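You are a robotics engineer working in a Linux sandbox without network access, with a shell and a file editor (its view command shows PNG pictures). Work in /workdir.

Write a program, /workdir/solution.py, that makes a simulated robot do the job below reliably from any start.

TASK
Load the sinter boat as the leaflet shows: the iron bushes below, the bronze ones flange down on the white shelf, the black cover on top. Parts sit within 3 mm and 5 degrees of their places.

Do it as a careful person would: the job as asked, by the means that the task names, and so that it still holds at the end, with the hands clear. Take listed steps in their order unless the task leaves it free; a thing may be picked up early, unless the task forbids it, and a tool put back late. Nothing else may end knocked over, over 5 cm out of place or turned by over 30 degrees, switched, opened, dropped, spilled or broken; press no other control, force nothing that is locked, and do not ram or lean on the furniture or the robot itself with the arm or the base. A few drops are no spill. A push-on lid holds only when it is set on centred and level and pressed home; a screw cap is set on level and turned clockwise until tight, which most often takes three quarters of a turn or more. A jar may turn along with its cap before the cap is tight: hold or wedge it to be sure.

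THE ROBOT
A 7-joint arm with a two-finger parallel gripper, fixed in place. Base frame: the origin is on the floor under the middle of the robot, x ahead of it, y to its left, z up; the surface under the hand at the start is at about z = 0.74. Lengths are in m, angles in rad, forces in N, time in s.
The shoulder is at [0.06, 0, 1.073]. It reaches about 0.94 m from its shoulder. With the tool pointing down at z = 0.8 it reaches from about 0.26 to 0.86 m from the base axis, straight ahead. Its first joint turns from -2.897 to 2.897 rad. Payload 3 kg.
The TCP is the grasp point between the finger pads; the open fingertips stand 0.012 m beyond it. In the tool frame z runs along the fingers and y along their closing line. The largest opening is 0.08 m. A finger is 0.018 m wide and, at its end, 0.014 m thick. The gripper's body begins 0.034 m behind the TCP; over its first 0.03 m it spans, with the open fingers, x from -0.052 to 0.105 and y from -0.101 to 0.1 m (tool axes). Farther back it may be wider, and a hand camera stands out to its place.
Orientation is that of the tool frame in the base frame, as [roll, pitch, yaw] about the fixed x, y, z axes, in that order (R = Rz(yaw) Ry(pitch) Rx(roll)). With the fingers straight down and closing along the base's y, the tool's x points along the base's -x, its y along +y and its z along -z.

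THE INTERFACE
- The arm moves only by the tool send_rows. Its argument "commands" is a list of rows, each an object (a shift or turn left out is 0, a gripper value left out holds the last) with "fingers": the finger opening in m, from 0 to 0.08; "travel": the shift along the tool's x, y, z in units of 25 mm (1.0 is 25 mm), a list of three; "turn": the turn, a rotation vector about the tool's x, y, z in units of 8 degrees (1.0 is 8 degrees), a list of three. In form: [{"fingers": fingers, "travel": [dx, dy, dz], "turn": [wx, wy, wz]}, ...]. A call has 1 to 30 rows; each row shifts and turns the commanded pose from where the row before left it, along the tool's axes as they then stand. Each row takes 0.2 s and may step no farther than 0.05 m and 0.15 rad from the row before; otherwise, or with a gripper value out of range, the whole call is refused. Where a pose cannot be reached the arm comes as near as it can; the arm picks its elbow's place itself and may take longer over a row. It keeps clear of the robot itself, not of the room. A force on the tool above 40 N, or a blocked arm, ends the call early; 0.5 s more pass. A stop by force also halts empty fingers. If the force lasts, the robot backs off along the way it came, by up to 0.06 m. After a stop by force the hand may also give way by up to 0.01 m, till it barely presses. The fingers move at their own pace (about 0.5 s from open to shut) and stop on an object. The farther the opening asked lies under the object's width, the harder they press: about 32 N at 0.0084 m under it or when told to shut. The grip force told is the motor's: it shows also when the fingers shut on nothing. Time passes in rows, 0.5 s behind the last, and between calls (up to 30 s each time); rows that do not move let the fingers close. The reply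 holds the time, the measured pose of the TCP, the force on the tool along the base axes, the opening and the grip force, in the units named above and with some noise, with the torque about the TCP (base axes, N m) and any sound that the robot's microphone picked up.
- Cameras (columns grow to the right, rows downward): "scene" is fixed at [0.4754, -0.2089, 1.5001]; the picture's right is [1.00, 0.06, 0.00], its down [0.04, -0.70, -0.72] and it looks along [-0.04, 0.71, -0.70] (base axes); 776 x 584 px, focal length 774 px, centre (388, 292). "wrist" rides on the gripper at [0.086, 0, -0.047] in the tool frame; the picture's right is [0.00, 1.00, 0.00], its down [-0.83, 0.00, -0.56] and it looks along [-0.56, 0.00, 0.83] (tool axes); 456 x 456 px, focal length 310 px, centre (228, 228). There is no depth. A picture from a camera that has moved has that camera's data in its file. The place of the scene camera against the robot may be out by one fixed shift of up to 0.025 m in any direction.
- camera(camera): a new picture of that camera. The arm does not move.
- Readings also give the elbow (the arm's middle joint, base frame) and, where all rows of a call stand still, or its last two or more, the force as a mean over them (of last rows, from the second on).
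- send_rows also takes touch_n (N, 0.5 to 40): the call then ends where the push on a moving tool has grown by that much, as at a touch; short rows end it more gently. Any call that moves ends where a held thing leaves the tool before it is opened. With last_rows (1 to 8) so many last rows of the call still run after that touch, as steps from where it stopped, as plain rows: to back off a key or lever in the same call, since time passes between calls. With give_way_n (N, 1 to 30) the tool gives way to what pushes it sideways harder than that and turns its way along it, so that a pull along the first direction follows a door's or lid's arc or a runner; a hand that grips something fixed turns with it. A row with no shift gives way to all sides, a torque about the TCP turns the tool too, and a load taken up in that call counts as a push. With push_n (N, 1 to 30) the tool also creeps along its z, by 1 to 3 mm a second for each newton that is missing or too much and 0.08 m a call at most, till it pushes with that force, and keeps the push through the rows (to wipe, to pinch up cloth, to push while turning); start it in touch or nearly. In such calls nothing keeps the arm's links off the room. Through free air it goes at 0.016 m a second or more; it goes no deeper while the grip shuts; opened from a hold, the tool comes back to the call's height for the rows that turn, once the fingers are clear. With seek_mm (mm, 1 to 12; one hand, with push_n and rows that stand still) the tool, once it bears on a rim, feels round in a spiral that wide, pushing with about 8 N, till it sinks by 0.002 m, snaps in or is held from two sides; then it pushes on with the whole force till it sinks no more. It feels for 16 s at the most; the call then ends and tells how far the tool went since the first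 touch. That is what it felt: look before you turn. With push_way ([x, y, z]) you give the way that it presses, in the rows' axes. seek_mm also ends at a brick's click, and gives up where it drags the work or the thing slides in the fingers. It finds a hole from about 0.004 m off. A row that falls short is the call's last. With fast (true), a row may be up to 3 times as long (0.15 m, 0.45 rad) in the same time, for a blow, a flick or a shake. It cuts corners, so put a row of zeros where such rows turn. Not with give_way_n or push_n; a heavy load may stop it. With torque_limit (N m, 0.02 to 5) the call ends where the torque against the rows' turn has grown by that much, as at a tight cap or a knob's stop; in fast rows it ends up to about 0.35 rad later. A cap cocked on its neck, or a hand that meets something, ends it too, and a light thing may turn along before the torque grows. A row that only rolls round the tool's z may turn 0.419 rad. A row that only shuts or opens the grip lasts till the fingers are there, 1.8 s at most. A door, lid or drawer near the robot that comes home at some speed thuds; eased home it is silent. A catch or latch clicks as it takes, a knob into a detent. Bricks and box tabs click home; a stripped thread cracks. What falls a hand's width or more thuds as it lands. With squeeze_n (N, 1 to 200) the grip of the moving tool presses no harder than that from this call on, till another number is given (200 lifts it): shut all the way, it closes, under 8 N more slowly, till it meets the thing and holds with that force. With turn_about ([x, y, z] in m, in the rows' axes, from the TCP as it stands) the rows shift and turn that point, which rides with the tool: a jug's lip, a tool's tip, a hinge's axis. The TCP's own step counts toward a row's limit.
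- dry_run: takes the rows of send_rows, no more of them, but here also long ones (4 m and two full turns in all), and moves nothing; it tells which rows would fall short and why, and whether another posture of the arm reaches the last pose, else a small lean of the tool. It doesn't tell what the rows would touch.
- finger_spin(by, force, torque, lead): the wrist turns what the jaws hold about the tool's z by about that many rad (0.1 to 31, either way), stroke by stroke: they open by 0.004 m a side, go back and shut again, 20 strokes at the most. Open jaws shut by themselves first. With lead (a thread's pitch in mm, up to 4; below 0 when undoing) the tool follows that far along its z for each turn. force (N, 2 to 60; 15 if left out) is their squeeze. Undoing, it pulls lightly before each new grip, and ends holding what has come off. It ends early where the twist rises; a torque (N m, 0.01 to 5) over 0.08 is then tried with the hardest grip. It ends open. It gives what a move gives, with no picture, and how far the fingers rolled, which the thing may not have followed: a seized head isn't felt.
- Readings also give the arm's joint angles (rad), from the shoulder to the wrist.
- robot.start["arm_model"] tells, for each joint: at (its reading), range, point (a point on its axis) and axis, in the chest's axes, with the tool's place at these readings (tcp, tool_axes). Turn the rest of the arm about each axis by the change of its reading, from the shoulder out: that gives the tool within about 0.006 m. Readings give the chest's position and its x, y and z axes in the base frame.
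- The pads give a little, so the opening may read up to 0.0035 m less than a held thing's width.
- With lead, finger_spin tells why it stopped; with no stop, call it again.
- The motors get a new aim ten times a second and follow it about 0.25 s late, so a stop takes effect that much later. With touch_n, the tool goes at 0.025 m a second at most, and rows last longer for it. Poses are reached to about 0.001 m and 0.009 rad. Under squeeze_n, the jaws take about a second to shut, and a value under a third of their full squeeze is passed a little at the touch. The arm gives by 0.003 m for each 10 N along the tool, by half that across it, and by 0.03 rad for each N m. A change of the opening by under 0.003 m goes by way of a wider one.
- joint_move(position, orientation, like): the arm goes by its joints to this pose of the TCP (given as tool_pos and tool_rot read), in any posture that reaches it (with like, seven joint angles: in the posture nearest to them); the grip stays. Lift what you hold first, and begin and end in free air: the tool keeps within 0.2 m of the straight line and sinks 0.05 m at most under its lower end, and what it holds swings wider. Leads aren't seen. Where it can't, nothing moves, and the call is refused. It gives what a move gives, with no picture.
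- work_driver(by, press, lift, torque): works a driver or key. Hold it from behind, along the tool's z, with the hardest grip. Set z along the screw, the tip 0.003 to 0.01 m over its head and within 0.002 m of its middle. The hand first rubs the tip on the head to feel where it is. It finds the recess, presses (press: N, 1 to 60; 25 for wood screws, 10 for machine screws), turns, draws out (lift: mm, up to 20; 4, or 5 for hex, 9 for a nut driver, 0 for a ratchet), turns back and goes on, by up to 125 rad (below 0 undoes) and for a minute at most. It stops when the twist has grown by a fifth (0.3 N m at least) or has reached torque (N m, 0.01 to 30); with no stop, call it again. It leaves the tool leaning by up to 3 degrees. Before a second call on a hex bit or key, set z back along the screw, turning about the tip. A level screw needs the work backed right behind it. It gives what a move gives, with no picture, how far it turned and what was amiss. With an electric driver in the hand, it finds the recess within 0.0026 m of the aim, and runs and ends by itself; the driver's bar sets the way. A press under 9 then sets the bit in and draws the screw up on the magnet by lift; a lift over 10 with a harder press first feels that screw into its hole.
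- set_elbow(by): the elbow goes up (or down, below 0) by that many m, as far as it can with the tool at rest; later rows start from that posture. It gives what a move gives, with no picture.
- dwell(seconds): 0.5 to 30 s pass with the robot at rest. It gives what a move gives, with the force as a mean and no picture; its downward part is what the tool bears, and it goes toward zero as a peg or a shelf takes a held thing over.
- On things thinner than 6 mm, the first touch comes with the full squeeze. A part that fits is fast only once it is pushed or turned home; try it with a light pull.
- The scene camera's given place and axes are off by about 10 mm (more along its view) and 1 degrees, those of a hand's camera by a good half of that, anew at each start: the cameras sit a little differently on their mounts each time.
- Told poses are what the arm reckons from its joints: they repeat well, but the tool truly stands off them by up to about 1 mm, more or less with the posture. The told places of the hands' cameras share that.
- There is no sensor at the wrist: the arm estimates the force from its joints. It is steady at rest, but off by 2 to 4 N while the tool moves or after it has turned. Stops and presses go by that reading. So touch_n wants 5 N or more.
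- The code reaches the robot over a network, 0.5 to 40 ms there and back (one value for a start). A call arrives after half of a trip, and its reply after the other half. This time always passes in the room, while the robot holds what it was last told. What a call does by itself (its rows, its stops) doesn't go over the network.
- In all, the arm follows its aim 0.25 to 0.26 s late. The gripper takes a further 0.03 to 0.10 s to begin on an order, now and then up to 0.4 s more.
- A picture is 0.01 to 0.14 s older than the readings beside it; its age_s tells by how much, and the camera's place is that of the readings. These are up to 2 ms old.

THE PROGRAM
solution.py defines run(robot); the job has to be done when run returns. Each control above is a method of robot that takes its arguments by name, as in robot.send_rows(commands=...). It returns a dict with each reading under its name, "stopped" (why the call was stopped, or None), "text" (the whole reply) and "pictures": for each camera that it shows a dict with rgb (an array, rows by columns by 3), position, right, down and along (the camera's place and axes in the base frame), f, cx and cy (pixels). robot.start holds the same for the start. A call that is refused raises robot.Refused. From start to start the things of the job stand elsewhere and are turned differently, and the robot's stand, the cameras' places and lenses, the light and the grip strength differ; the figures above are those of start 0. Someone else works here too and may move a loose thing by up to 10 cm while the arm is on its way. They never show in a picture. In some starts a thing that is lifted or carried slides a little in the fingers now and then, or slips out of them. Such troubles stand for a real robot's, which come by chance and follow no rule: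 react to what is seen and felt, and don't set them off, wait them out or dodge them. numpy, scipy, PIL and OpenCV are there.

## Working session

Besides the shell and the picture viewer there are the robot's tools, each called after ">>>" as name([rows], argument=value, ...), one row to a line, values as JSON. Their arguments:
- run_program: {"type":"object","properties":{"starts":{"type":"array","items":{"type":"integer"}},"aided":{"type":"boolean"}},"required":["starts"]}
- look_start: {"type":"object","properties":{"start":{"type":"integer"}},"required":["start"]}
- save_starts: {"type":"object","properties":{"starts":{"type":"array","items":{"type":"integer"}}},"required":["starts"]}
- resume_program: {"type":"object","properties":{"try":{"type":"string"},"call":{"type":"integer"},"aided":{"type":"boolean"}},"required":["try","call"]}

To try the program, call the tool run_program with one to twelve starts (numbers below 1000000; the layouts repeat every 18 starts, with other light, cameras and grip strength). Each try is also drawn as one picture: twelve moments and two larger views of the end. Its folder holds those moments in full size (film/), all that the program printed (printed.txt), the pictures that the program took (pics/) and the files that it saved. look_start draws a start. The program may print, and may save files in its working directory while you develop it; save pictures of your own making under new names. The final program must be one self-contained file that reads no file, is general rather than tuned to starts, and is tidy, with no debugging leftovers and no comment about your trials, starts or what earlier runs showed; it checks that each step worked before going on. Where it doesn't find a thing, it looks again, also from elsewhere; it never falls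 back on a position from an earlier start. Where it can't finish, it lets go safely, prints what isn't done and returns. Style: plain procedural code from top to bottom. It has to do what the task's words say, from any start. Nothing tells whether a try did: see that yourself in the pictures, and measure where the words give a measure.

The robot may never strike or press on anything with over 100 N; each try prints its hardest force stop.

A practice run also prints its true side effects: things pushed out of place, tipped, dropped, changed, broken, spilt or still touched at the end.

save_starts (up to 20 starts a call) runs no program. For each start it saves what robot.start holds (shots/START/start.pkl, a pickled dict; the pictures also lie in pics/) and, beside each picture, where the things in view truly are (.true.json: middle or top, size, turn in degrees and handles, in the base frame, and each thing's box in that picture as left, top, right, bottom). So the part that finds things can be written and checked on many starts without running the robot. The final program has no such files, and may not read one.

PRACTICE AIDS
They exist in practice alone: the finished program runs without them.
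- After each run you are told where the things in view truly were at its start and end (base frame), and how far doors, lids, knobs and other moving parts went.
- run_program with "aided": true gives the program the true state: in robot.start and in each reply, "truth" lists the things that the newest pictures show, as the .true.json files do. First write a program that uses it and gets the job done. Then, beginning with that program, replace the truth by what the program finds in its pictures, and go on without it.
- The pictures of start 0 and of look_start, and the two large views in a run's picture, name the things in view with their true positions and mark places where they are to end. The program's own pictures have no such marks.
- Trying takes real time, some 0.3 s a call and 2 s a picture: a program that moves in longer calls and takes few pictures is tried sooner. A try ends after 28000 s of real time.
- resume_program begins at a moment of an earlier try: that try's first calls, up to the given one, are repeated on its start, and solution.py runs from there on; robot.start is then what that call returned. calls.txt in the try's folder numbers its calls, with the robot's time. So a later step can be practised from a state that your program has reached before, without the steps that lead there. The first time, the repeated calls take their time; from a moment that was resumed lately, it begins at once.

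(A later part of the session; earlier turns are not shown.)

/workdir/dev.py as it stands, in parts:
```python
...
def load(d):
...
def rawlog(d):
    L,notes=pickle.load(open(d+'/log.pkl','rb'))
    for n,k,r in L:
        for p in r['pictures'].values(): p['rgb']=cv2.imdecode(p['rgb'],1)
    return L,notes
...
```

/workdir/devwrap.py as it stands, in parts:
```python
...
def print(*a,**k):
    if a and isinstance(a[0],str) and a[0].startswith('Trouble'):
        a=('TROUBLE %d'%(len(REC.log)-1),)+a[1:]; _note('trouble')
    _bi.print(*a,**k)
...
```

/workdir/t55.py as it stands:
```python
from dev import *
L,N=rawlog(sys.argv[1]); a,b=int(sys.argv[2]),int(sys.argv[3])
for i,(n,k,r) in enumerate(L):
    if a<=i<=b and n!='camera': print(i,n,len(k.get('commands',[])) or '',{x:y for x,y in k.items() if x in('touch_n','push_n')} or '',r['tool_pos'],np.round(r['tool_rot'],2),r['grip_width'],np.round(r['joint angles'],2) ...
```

>>> run_program(starts=[4056,4058,4060,4062,4063,4064,4067,4069], aided=true)

```text
start 4056: the program ran to its end; ended at 1088 s after 402 calls; force stops 0; side effects: none; picture: runs/050_start4056/film.png
truly, at the start (base frame, m): long iron bush middle [0.734, 0.072, 0.754], turned -61.0 degrees; flanged bronze bush middle [0.731, -0.01, 0.751], turned 107.0 degrees; long iron bush middle [0.5, 0.034, 0.754], turned -80.0 degrees; flanged bronze bush middle [0.771, -0.081, 0.751], turned -143.0 degrees; long iron bush middle [0.532, 0.382, 0.76], turned -92.0 degrees; flanged bronze bush middle [0.603, 0.232, 0.757], turned 73.0 degrees; ceramic prop middle [0.496, 0.084, 0.77], turned -116.0 degrees; ceramic prop middle [0.677, 0.064, 0.77], turned 146.0 degrees; ceramic prop middle [0.471, -0.075, 0.77], turned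 -60.0 degrees; ceramic prop middle [0.792, -0.197, 0.77], turned -106.0 degrees; ceramic shelf middle [0.631, -0.307, 0.764], turned -117.0 degrees; graphite cover middle [0.711, -0.347, 0.758], turned -117.0 degrees; sinter boat base middle [0.6, -0.035, 0.76], turned -90.0 degrees
truly, at the end (base frame, m): long iron bush middle [0.601, 0.011, 0.774], turned 94.0 degrees; flanged bronze bush middle [0.601, 0.01, 0.823], turned 64.0 degrees; long iron bush middle [0.601, -0.081, 0.774], turned 34.0 degrees; flanged bronze bush middle [0.601, -0.082, 0.823], turned -62.0 degrees; long iron bush middle [0.601, -0.035, 0.774], turned 44.0 degrees; flanged bronze bush middle [0.602, -0.036, 0.823], turned 49.0 degrees; ceramic prop middle [0.601, -0.123, 0.79], turned -126.0 degrees; ceramic prop middle [0.601, -0.123, 0.842], turned 50.0 degrees; ceramic prop middle [0.601, 0.052, 0.79], turned -50.0 degrees; ceramic prop middle [0.601, 0.052, 0.842], turned -16.0 degrees; ceramic shelf middle [0.602, -0.036, 0.814], turned -90.0 degrees; graphite cover middle [0.602, -0.036, 0.86], turned -90.0 degrees; sinter boat base middle [0.6, -0.035, 0.76], turned -90.0 degrees
TROUBLE left iron [0.284 0.03  0.763] [0.226 3.142]
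TROUBLE 58 a move stopped: stopped in row 14: the held thing left the tool; the commanded pose is now the measured one
TROUBLE 120 a move stopped: stopped in row 10: the held thing left the tool; the commanded pose is now the measured one
TROUBLE 143 a move stopped: stopped in row 9: the held thing left the tool; the commanded pose is now the measured one
TROUBLE 370 a move stopped: stopped in row 7: the held thing left the tool; the commanded pose is now the measured one
Done
clock 1088 real 1421 cpu 412 calls 403

start 4058: the program ran to its end; ended at 750 s after 308 calls; force stops 0; side effects: none; picture: runs/050_start4058/film.png
truly, at the start (base frame, m): long iron bush middle [0.597, 0.102, 0.754], turned -31.0 degrees; flanged bronze bush middle [0.467, 0.043, 0.751], turned -78.0 degrees; long iron bush middle [0.618, 0.34, 0.76], turned 91.0 degrees; flanged bronze bush middle [0.795, 0.116, 0.751], turned -33.0 degrees; long iron bush middle [0.79, -0.034, 0.754], turned -40.0 degrees; flanged bronze bush middle [0.713, 0.273, 0.755], turned 64.0 degrees; ceramic prop middle [0.744, 0.102, 0.77], turned -13.0 degrees; ceramic prop middle [0.791, -0.468, 0.77], turned 101.0 degrees; ceramic prop middle [0.652, -0.411, 0.77], turned 44.0 degrees; ceramic prop middle [0.436, -0.359, 0.77], turned 9.0 degrees; ceramic shelf middle [0.721, -0.33, 0.764], turned -92.0 degrees; graphite cover middle [0.811, -0.332, 0.758], turned -92.0 degrees; bush carrier tray middle [0.618, 0.25, 0.743], turned -6.0 degrees; sinter boat base middle [0.65, -0.035, 0.76], turned -90.0 degrees
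truly, at the end (base frame, m): long iron bush middle [0.65, 0.01, 0.774], turned -107.0 degrees; flanged bronze bush middle [0.65, -0.036, 0.823], turned -84.0 degrees; long iron bush middle [0.65, -0.082, 0.774], turned 49.0 degrees; flanged bronze bush middle [0.65, 0.011, 0.823], turned 18.0 degrees; long iron bush middle [0.65, -0.035, 0.774], turned 9.0 degrees; flanged bronze bush middle [0.65, -0.082, 0.823], turned -24.0 degrees; ceramic prop middle [0.651, 0.052, 0.842], turned -7.0 degrees; ceramic prop middle [0.65, -0.122, 0.842], turned 58.0 degrees; ceramic prop middle [0.65, -0.123, 0.79], turned 94.0 degrees; ceramic prop middle [0.651, 0.053, 0.79], turned 53.0 degrees; ceramic shelf middle [0.651, -0.035, 0.814], turned -90.0 degrees; graphite cover middle [0.651, -0.035, 0.86], turned -90.0 degrees; bush carrier tray middle [0.617, 0.249, 0.743], turned -6.0 degrees; sinter boat base middle [0.65, -0.035, 0.76], turned -90.0 degrees
TROUBLE left iron [ 0.304 -0.018  0.764] [0.245 0.   ]
Done
clock 750 real 1013 cpu 210 calls 309

start 4060: the program ran to its end; ended at 795 s after 322 calls; force stops 0; side effects: none; picture: runs/050_start4060/film.png
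truly, at the start (base frame, m): long iron bush middle [0.75, -0.107, 0.754], turned 69.0 degrees; flanged bronze bush middle [0.441, 0.136, 0.751], turned 26.0 degrees; long iron bush middle [0.781, 0.316, 0.754], turned 51.0 degrees; flanged bronze bush middle [0.719, -0.019, 0.751], turned 6.0 degrees; long iron bush middle [0.756, 0.094, 0.754], turned -169.0 degrees; flanged bronze bush middle [0.449, 0.199, 0.751], turned 74.0 degrees; ceramic prop middle [0.698, -0.101, 0.77], turned -60.0 degrees; ceramic prop middle [0.382, -0.021, 0.77], turned -127.0 degrees; ceramic prop middle [0.429, -0.234, 0.77], turned 48.0 degrees; ceramic prop middle [0.476, -0.287, 0.77], turned 33.0 degrees; ceramic shelf middle [0.553, -0.326, 0.75], turned -93.0 degrees; graphite cover middle [0.712, -0.305, 0.758], turned -81.0 degrees; bush carrier tray middle [0.635, 0.245, 0.743], turned 0.0 degrees; sinter boat base middle [0.6, -0.035, 0.76], turned -90.0 degrees
truly, at the end (base frame, m): long iron bush middle [0.6, -0.034, 0.774], turned 137.0 degrees; flanged bronze bush middle [0.601, -0.034, 0.823], turned 7.0 degrees; long iron bush middle [0.601, -0.08, 0.774], turned 28.0 degrees; flanged bronze bush middle [0.601, -0.079, 0.823], turned -58.0 degrees; long iron bush middle [0.601, 0.012, 0.774], turned -87.0 degrees; flanged bronze bush middle [0.602, 0.012, 0.823], turned 47.0 degrees; ceramic prop middle [0.6, -0.123, 0.842], turned -3.0 degrees; ceramic prop middle [0.6, -0.122, 0.79], turned -123.0 degrees; ceramic prop middle [0.6, 0.054, 0.79], turned 66.0 degrees; ceramic prop middle [0.601, 0.053, 0.842], turned 68.0 degrees; ceramic shelf middle [0.601, -0.033, 0.814], turned -90.0 degrees; graphite cover middle [0.601, -0.035, 0.86], turned -90.0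 degrees; bush carrier tray middle [0.635, 0.245, 0.743], turned 0.0 degrees; sinter boat base middle [0.6, -0.035, 0.76], turned -90.0 degrees
TROUBLE left prop [0.296 0.117 0.776] [0.264 0.   ]
TROUBLE 193 the fingers did not shut on the bronze
Done
clock 795 real 1169 cpu 306 calls 323

start 4062: the program ran to its end; ended at 721 s after 309 calls; force stops 0; side effects: none; picture: runs/050_start4062/film.png
truly, at the start (base frame, m): long iron bush middle [0.787, 0.091, 0.754], turned -10.0 degrees; flanged bronze bush middle [0.752, -0.095, 0.751], turned -93.0 degrees; long iron bush middle [0.837, 0.002, 0.754], turned 40.0 degrees; flanged bronze bush middle [0.725, 0.356, 0.757], turned 160.0 degrees; long iron bush middle [0.835, 0.213, 0.754], turned -134.0 degrees; flanged bronze bush middle [0.46, 0.259, 0.751], turned -144.0 degrees; ceramic prop middle [0.534, -0.082, 0.77], turned -107.0 degrees; ceramic prop middle [0.833, -0.221, 0.77], turned -17.0 degrees; ceramic prop middle [0.503, -0.288, 0.77], turned 108.0 degrees; ceramic prop middle [0.583, -0.363, 0.77], turned -172.0 degrees; ceramic shelf middle [0.674, -0.295, 0.764], turned -90.0 degrees; graphite cover middle [0.764, -0.296, 0.758], turned -90.0 degrees; sinter boat base middle [0.65, -0.035, 0.76], turned -90.0 degrees
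truly, at the end (base frame, m): long iron bush middle [0.651, -0.035, 0.774], turned 44.0 degrees; flanged bronze bush middle [0.652, -0.081, 0.823], turned -51.0 degrees; long iron bush middle [0.651, -0.081, 0.774], turned 131.0 degrees; flanged bronze bush middle [0.652, 0.01, 0.823], turned 132.0 degrees; long iron bush middle [0.651, 0.011, 0.774], turned -59.0 degrees; flanged bronze bush middle [0.651, -0.036, 0.823], turned -176.0 degrees; ceramic prop middle [0.651, 0.053, 0.79], turned -97.0 degrees; ceramic prop middle [0.651, -0.123, 0.842], turned 75.0 degrees; ceramic prop middle [0.651, -0.123, 0.79], turned 126.0 degrees; ceramic prop middle [0.651, 0.053, 0.842], turned -137.0 degrees; ceramic shelf middle [0.651, -0.035, 0.814], turned -90.0 degrees; graphite cover middle [0.652, -0.034, 0.86], turned -90.0 degrees; sinter boat base middle [0.65, -0.035, 0.76], turned -90.0 degrees
TROUBLE left bronze [0.31  0.006 0.766] [0.25  3.142]
TROUBLE 57 a move stopped: stopped in row 7: the held thing left the tool; the commanded pose is now the measured one
Done
clock 721 real 1053 cpu 230 calls 310

start 4063: the program ran to its end; ended at 857 s after 342 calls; force stops 0; side effects: none; picture: runs/050_start4063/film.png
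truly, at the start (base frame, m): long iron bush middle [0.82, -0.042, 0.754], turned -137.0 degrees; flanged bronze bush middle [0.675, 0.335, 0.757], turned 86.0 degrees; long iron bush middle [0.473, 0.117, 0.754], turned -158.0 degrees; flanged bronze bush middle [0.85, 0.406, 0.751], turned 46.0 degrees; long iron bush middle [0.8, 0.077, 0.754], turned -131.0 degrees; flanged bronze bush middle [0.503, 0.176, 0.751], turned -106.0 degrees; ceramic prop middle [0.528, 0.017, 0.77], turned 112.0 degrees; ceramic prop middle [0.55, -0.197, 0.77], turned -5.0 degrees; ceramic prop middle [0.605, -0.212, 0.77], turned -62.0 degrees; ceramic prop middle [0.478, 0.011, 0.77], turned 142.0 degrees; ceramic shelf middle [0.561, -0.38, 0.75], turned 123.0 degrees; graphite cover middle [0.797, -0.216, 0.758], turned -90.0 degrees; bush carrier tray middle [0.699, 0.312, 0.743], turned -3.0 degrees
truly, at the end (base frame, m): long iron bush middle [0.65, 0.062, 0.774], turned -67.0 degrees; flanged bronze bush middle [0.65, 0.015, 0.823], turned 57.0 degrees; long iron bush middle [0.65, -0.031, 0.774], turned -14.0 degrees; flanged bronze bush middle [0.65, -0.03, 0.823], turned -72.0 degrees; long iron bush middle [0.65, 0.015, 0.774], turned -66.0 degrees; flanged bronze bush middle [0.65, 0.061, 0.823], turned -129.0 degrees; ceramic prop middle [0.65, 0.103, 0.842], turned 65.0 degrees; ceramic prop middle [0.65, -0.073, 0.79], turned 17.0 degrees; ceramic prop middle [0.65, 0.103, 0.79], turned -11.0 degrees; ceramic prop middle [0.65, -0.073, 0.842], turned 140.0 degrees; ceramic shelf middle [0.65, 0.015, 0.814], turned 90.0 degrees; graphite cover middle [0.65, 0.016, 0.86], turned -90.0 degrees; bush carrier tray middle [0.699, 0.312, 0.743], turned -3.0 degrees
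TROUBLE left iron [0.304 0.02  0.764] [0.245 3.142]
TROUBLE 67 a move stopped: stopped in row 7: the held thing left the tool; the commanded pose is now the measured one
TROUBLE 146 the iron is not where it was
Done
clock 857 real 1146 cpu 255 calls 343

start 4064: the program ran to its end; ended at 720 s after 308 calls; force stops 0; side effects: none; picture: runs/050_start4064/film.png
truly, at the start (base frame, m): long iron bush middle [0.461, 0.433, 0.754], turned 171.0 degrees; flanged bronze bush middle [0.463, 0.127, 0.751], turned -1.0 degrees; long iron bush middle [0.804, 0.396, 0.76], turned 113.0 degrees; flanged bronze bush middle [0.781, -0.015, 0.751], turned -24.0 degrees; long iron bush middle [0.716, 0.36, 0.76], turned -74.0 degrees; flanged bronze bush middle [0.833, 0.249, 0.751], turned 151.0 degrees; ceramic prop middle [0.495, -0.331, 0.77], turned 71.0 degrees; ceramic prop middle [0.532, 0.095, 0.77], turned 151.0 degrees; ceramic prop middle [0.806, -0.119, 0.77], turned 125.0 degrees; ceramic prop middle [0.537, -0.062, 0.77], turned 102.0 degrees; ceramic shelf middle [0.614, -0.268, 0.764], turned -70.0 degrees; graphite cover middle [0.698, -0.237, 0.758], turned -70.0 degrees; plate rest middle [0.656, -0.252, 0.747], turned -70.0 degrees; sinter boat base middle [0.65, 0.065, 0.76], turned -90.0 degrees
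truly, at the end (base frame, m): long iron bush middle [0.65, 0.111, 0.774], turned 124.0 degrees; flanged bronze bush middle [0.649, 0.019, 0.823], turned -48.0 degrees; long iron bush middle [0.65, 0.018, 0.774], turned 161.0 degrees; flanged bronze bush middle [0.649, 0.066, 0.823], turned 46.0 degrees; long iron bush middle [0.65, 0.065, 0.774], turned -103.0 degrees; flanged bronze bush middle [0.649, 0.112, 0.823], turned -137.0 degrees; ceramic prop middle [0.65, 0.154, 0.842], turned 108.0 degrees; ceramic prop middle [0.65, -0.023, 0.79], turned 140.0 degrees; ceramic prop middle [0.65, -0.022, 0.842], turned 179.0 degrees; ceramic prop middle [0.65, 0.154, 0.79], turned 110.0 degrees; ceramic shelf middle [0.649, 0.066, 0.814], turned -90.0 degrees; graphite cover middle [0.649, 0.066, 0.86], turned -90.0 degrees; plate rest middle [0.656, -0.253, 0.747], turned -70.0 degrees; sinter boat base middle [0.65, 0.065, 0.76], turned -90.0 degrees
TROUBLE left bronze [0.275 0.107 0.767] [0.241 0.   ]
TROUBLE 151 the bronze is not where it was
Done
clock 720 real 1051 cpu 230 calls 309

start 4067: the program ran to its end; ended at 622 s after 289 calls; force stops 0; side effects: sb flanged0 on the floor; picture: runs/050_start4067/film.png
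truly, at the start (base frame, m): long iron bush middle [0.849, -0.071, 0.754], turned -159.0 degrees; flanged bronze bush middle [0.616, 0.116, 0.751], turned -145.0 degrees; long iron bush middle [0.85, 0.061, 0.754], turned 173.0 degrees; flanged bronze bush middle [0.864, 0.124, 0.757], turned -150.0 degrees; long iron bush middle [0.636, 0.35, 0.754], turned 156.0 degrees; flanged bronze bush middle [0.697, 0.219, 0.755], turned -119.0 degrees; ceramic prop middle [0.524, -0.463, 0.77], turned -94.0 degrees; ceramic prop middle [0.568, -0.081, 0.77], turned -93.0 degrees; ceramic prop middle [0.636, -0.243, 0.77], turned -48.0 degrees; ceramic prop middle [0.829, -0.133, 0.77], turned -4.0 degrees; ceramic shelf middle [0.692, -0.44, 0.764], turned -70.0 degrees; graphite cover middle [0.771, -0.384, 0.758], turned -70.0 degrees
truly, at the end (base frame, m): long iron bush middle [0.701, -0.131, 0.774], turned -108.0 degrees; long iron bush middle [0.701, -0.039, 0.774], turned 124.0 degrees; flanged bronze bush middle [0.702, -0.041, 0.823], turned -69.0 degrees; long iron bush middle [0.7, -0.084, 0.774], turned 125.0 degrees; flanged bronze bush middle [0.702, -0.087, 0.823], turned 154.0 degrees; ceramic prop middle [0.524, -0.463, 0.77], turned -94.0 degrees; ceramic prop middle [0.701, 0.003, 0.79], turned -83.0 degrees; ceramic prop middle [0.636, -0.243, 0.77], turned -48.0 degrees; ceramic prop middle [0.701, -0.173, 0.79], turned 21.0 degrees; ceramic shelf middle [0.701, -0.086, 0.814], turned -90.0 degrees; graphite cover middle [0.771, -0.384, 0.758], turned -70.0 degrees
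TROUBLE left bronze [0.268 0.098 0.767] [0.23 0.  ]
Giving up: no bronze was found
Not done
clock 622 real 935 cpu 190 calls 290

start 4069: the program ran to its end; ended at 700 s after 296 calls; force stops 0; side effects: none; picture: runs/050_start4069/film.png
truly, at the start (base frame, m): long iron bush middle [0.739, 0.222, 0.76], turned -149.0 degrees; flanged bronze bush middle [0.785, 0.353, 0.754], turned 26.0 degrees; long iron bush middle [0.844, 0.401, 0.754], turned -24.0 degrees; flanged bronze bush middle [0.766, 0.048, 0.751], turned -87.0 degrees; long iron bush middle [0.45, 0.239, 0.754], turned 33.0 degrees; flanged bronze bush middle [0.65, 0.202, 0.757], turned 51.0 degrees; ceramic prop middle [0.493, 0.114, 0.77], turned -160.0 degrees; ceramic prop middle [0.518, 0.068, 0.77], turned -145.0 degrees; ceramic prop middle [0.491, -0.097, 0.77], turned 144.0 degrees; ceramic prop middle [0.557, -0.262, 0.77], turned -154.0 degrees; ceramic shelf middle [0.694, -0.389, 0.76], turned 91.0 degrees; graphite cover middle [0.758, -0.276, 0.758], turned -81.0 degrees; sinter boat base middle [0.65, 0.015, 0.76], turned -90.0 degrees
truly, at the end (base frame, m): long iron bush middle [0.651, 0.015, 0.774], turned -166.0 degrees; flanged bronze bush middle [0.65, -0.032, 0.823], turned -68.0 degrees; long iron bush middle [0.65, 0.061, 0.774], turned -126.0 degrees; flanged bronze bush middle [0.65, 0.06, 0.823], turned -152.0 degrees; long iron bush middle [0.65, -0.032, 0.774], turned -10.0 degrees; flanged bronze bush middle [0.65, 0.014, 0.823], turned 2.0 degrees; ceramic prop middle [0.65, -0.073, 0.842], turned -175.0 degrees; ceramic prop middle [0.65, 0.103, 0.79], turned -153.0 degrees; ceramic prop middle [0.651, 0.103, 0.842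], turned 157.0 degrees; ceramic prop middle [0.65, -0.073, 0.79], turned -125.0 degrees; ceramic shelf middle [0.65, 0.015, 0.814], turned 90.0 degrees; graphite cover middle [0.651, 0.016, 0.86], turned -90.0 degrees; sinter boat base middle [0.65, 0.015, 0.76], turned -90.0 degrees
TROUBLE left iron [ 0.286 -0.087  0.764] [0.243 0.   ]
Done
clock 700 real 974 cpu 188 calls 297
```

```bash
cd /workdir && cut -c1-150 runs/050_start4067/out.txt | grep -v "seen\|seat" | head -24; python3 - <<'E'
from dev import *
L,N=rawlog('runs/050_start4067')
for i,(n,k,r) in enumerate(L):
    if 'sound' in r['text'] or 'thud' in r['text']: print(i,n,r['tool_pos'],[l for l in r['text'].splitlines() if 'sound' in l or 'thud' in l])
E
python3 t55.py runs/050_start4067 48 64 | cut -c1-140
for d in runs/050_*; do grep -c "fell short" $d/out.txt; done | tr '\n' ' '; python3 t65.py runs/049* runs/050* | cut -c1-110
python3 - <<'E'
import pickle
for d in ('runs/050_start4058','runs/050_start4060'):
    L,N=pickle.load(open(d+'/log.pkl','rb')); out=[]
    for i,(n,k,r) in enumerate(L):
        if n=='send_rows' and any(c.get('fingers',1)<0.014 for c in k['commands']): out.append('%d:%.0f'%(r['grip_width']*1000,L[i+1][2]['grasp_force']))
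    print(d,' '.join(out))
E
```

```text
#38 t71 found le0.88 sh0.76 co0.84 tr0.79 re0.79 pr0.84 pr0.81 pr0.75 pr0.74 br0.75 br0.73 br0.62 ir0.77 ir0.76 ir0.71 mount [-0.1  2.2 -0.8]
#45 t169 bronze (0.617 0.116 0.740) lean 0 s0.83 | cost 3.2 spin 1.6 tilt 0 open 35/19.2 DETOUR
TROUBLE left bronze [0.268 0.098 0.767] [0.23 0.  ]
#56 t199 iron (0.637 0.350 0.740) lean 0 s0.70 | cost 0.0 spin 1.6 tilt 0 open 39/23.7
#71 t228 iron (0.851 0.061 0.740) lean 0 s0.68 | cost 0.3 spin 2.4 tilt 8 open 39/23.7
#86 t256 iron (0.850 -0.071 0.740) lean 0 s0.71 | cost 0.4 spin 0.8 tilt -7 open 39/23.3
#101 t284 prop (0.569 -0.082 0.740) lean 0 s0.79 | cost 0.0 spin 1.6 tilt 0 open 37/21.1
#116 t311 prop (0.830 -0.134 0.740) lean 0 s0.79 | cost 0.1 spin 1.3 tilt 0 open 37/21.5
#137 t346 shelf (0.693 -0.441 0.754) lean 0 s0.77 | cost 0.3 spin 2.5 tilt 0 open 69/53.6
   grip [-0.69   0.001  1.077] 0.1
#156 t385 bronze (0.700 0.219 0.744) lean 17 s0.78 | cost 0.3 spin 2.7 tilt 0 open 35/19.2
#171 t417 bronze (0.866 0.124 0.745) lean 0 s0.77 | cost 1.1 spin -0.0 tilt -8 open 35/18.9
Giving up: no bronze was found
Not done
clock 622 real 935 cpu 190 calls 290
48 send_rows [0.2684, 0.0982, 0.7668] ['heard: thud']
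48 send_rows 2  [0.2684, 0.0982, 0.7668] [-3.14 -0.46 -2.7 ] 0.0588 [ 0.63  0.18 -0.16  2.9   0.07  0.52 -0.04] 
49 send_rows 3  [0.2678, 0.098, 0.8221] [-3.14 -0.46 -2.7 ] 0.0588 [ 0.63 -0.07 -0.19  2.94 -0.03  0.73  0.02] 
50 send_rows 25  [0.6184, 0.3794, 0.8877] [-3.14 -0.2  -1.03] 0.0799 [ 0.68  0.61 -0.05  1.68 -0.22  0.88 -1.34] 
52 send_rows 10  [0.6368, 0.3507, 0.8143] [ 3.14  0.   -1.02] 0.0392 [ 0.5   0.72  0.05  1.7  -0.04  0.72 -1.54] 
54 send_rows 7  [0.6369, 0.3498, 0.8147] [-3.14  0.   -1.02] 0.0392 [ 0.5   0.72  0.05  1.7  -0.04  0.72 -1.54] 
55 send_rows 22 {'touch_n': 7.0} [0.6369, 0.3498, 0.7601] [ 3.14  0.   -1.02] 0.0392 [ 0.52  0.84  0.03  1.66 -0.03  0.65 -1.55] 
56 send_rows 2  [0.6369, 0.3498, 0.7602] [ 3.14  0.   -1.02] 0.0237 [ 0.52  0.84  0.03  1.66 -0.03  0.65 -1.56] 
57 send_rows 27  [0.7002, -0.0848, 0.8205] [ 3.14  0.   -1.57] 0.0237 [-0.01  0.64 -0.13  1.83  0.13  0.67 -1.78] 
59 send_rows 2  [0.7004, -0.0847, 0.8051] [-3.14  0.   -1.57] 0.0237 [-0.02  0.68 -0.12  1.82  0.13  0.65 -1.78] 
60 send_rows 2  [0.7007, -0.0845, 0.8011] [ 3.14  0.   -1.57] 0.0237 [-0.02  0.68 -0.12  1.82  0.13  0.64 -1.78] 
61 send_rows 11 {'touch_n': 7.0} [0.7003, -0.0844, 0.7802] [ 3.14  0.   -1.57] 0.0237 [-0.02  0.73 -0.11  1.81  0.13  0.61 -1.78] stopped in
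62 send_rows 2  [0.7002, -0.0844, 0.7801] [ 3.14  0.   -1.57] 0.0337 [-0.02  0.73 -0.11  1.81  0.13  0.61 -1.78] 
63 send_rows 3  [0.7005, -0.0842, 0.8345] [ 3.14  0.   -1.57] 0.0337 [-0.02  0.62 -0.12  1.83  0.11  0.7  -1.77] 
0 0 0 0 0 0 0 0 049_start4050  #172 bronze w 0.0104 z 0.872 rows 27 stopped in row 8:  went 0.10 | rest z 0.757 dist 0.153 alo
049_start4050  #233 bronze w 0.0101 z 0.872 rows 28 stopped in row 10  went 0.11 | rest z 0.757 dist 0.077 alo
049_start4070  # 46 bronze w 0.0101 z 0.811 rows 26 stopped in row 7:  went 0.07 | rest z 0.000 dist nan along
050_start4056  # 58 iron   w 0.0000 z 0.821 rows 16 stopped in row 14  went 0.17 | rest z 0.752 dist 0.099 alo
050_start4056  #120 iron   w 0.0000 z 0.820 rows 16 stopped in row 10  went 0.08 | rest z 0.752 dist 0.147 alo
050_start4056  #143 iron   w 0.0000 z 0.828 rows 29 stopped in row 9:  went 0.07 | rest z 0.754 dist 0.025 alo
050_start4056  #370 cover  w 0.0000 z 0.893 rows 26 stopped in row 7:  went 0.13 | rest z 0.900 dist 0.332 alo
050_start4062  # 57 iron   w 0.0000 z 0.820 rows 18 stopped in row 7:  went 0.06 | rest z 0.814 dist 0.180 alo
050_start4063  # 67 iron   w 0.0000 z 0.821 rows 19 stopped in row 7:  went 0.06 | rest z 0.814 dist 0.158 alo
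runs/050_start4058 23:26 23:26 23:26 23:26 21:26 21:26 53:26 19:26 19:26 19:26 21:26 21:25 53:26
runs/050_start4060 21:41 23:41 23:41 23:41 21:41 21:41 53:41 18:41 18:41 0:0 10:0 19:41 21:41 20:41 53:41
```

```bash
cd /workdir && cp -r src src_v8 && awk 'length>120' src/*.py; cat build.sh; ./build.sh final && wc -l solution.py && python3 -m py_compile solution.py && echo ok && ls
```

```text
#!/bin/bash
# usage: build.sh final | dev | probe file
cd /workdir
case $1 in
 final) cat src/[a-z]_*.py > solution.py;;
 dev) cat src/[a-z]_*.py devwrap.py > solution.py;;
 probe) cat src/[a-z]_*.py $2 devwrap.py > solution.py;;
esac
python3 -m py_compile solution.py
1977 solution.py
ok
__pycache__
brief.py
build.sh
dev.py
devwrap.py
events.py
lying.pkl
mkresume.py
p_dead.py
p_drag.py
p_flip.py
p_go.py
p_rec.py
p_seek.py
p_shelf.py
p_skew.py
p_stress.py
p_strip.py
p_tip.py
par.sh
pics
probe.py
runs
shots
slips.py
solution.py
src
src_v1
src_v2
src_v3
src_v4
src_v5
src_v6
src_v7
src_v8
start0
t1.py
t10.py
t11.py
t12.py
t13.py
t14.py
t15.py
t16.py
t17.py
t18.py
t19.py
t2.py
t20.py
t21.py
t22.py
t23.py
t24.py
t25.py
t26.py
t27.py
t28.py
t29.py
t3.py
t30.py
t31.py
t32.py
t33.py
t34.py
t35.py
t36.py
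t37.py
t4.py
t40.py
t41.py
t42.py
t43.py
t43b.py
t44.py
t45.py
t46.py
t47.py
t48.py
t49.py
t5.py
t50.py
t51.py
t52.py
t53.py
t54.py
t55.py
t56.py
t57.py
t58.py
t59.py
t6.py
t60.py
t61.py
t62.py
t63.py
t64.py
t65.py
t66.py
t67.py
t68.py
t69.py
t7.py
t70.py
t71.py
t72.py
t8.py
t9.py
v
```

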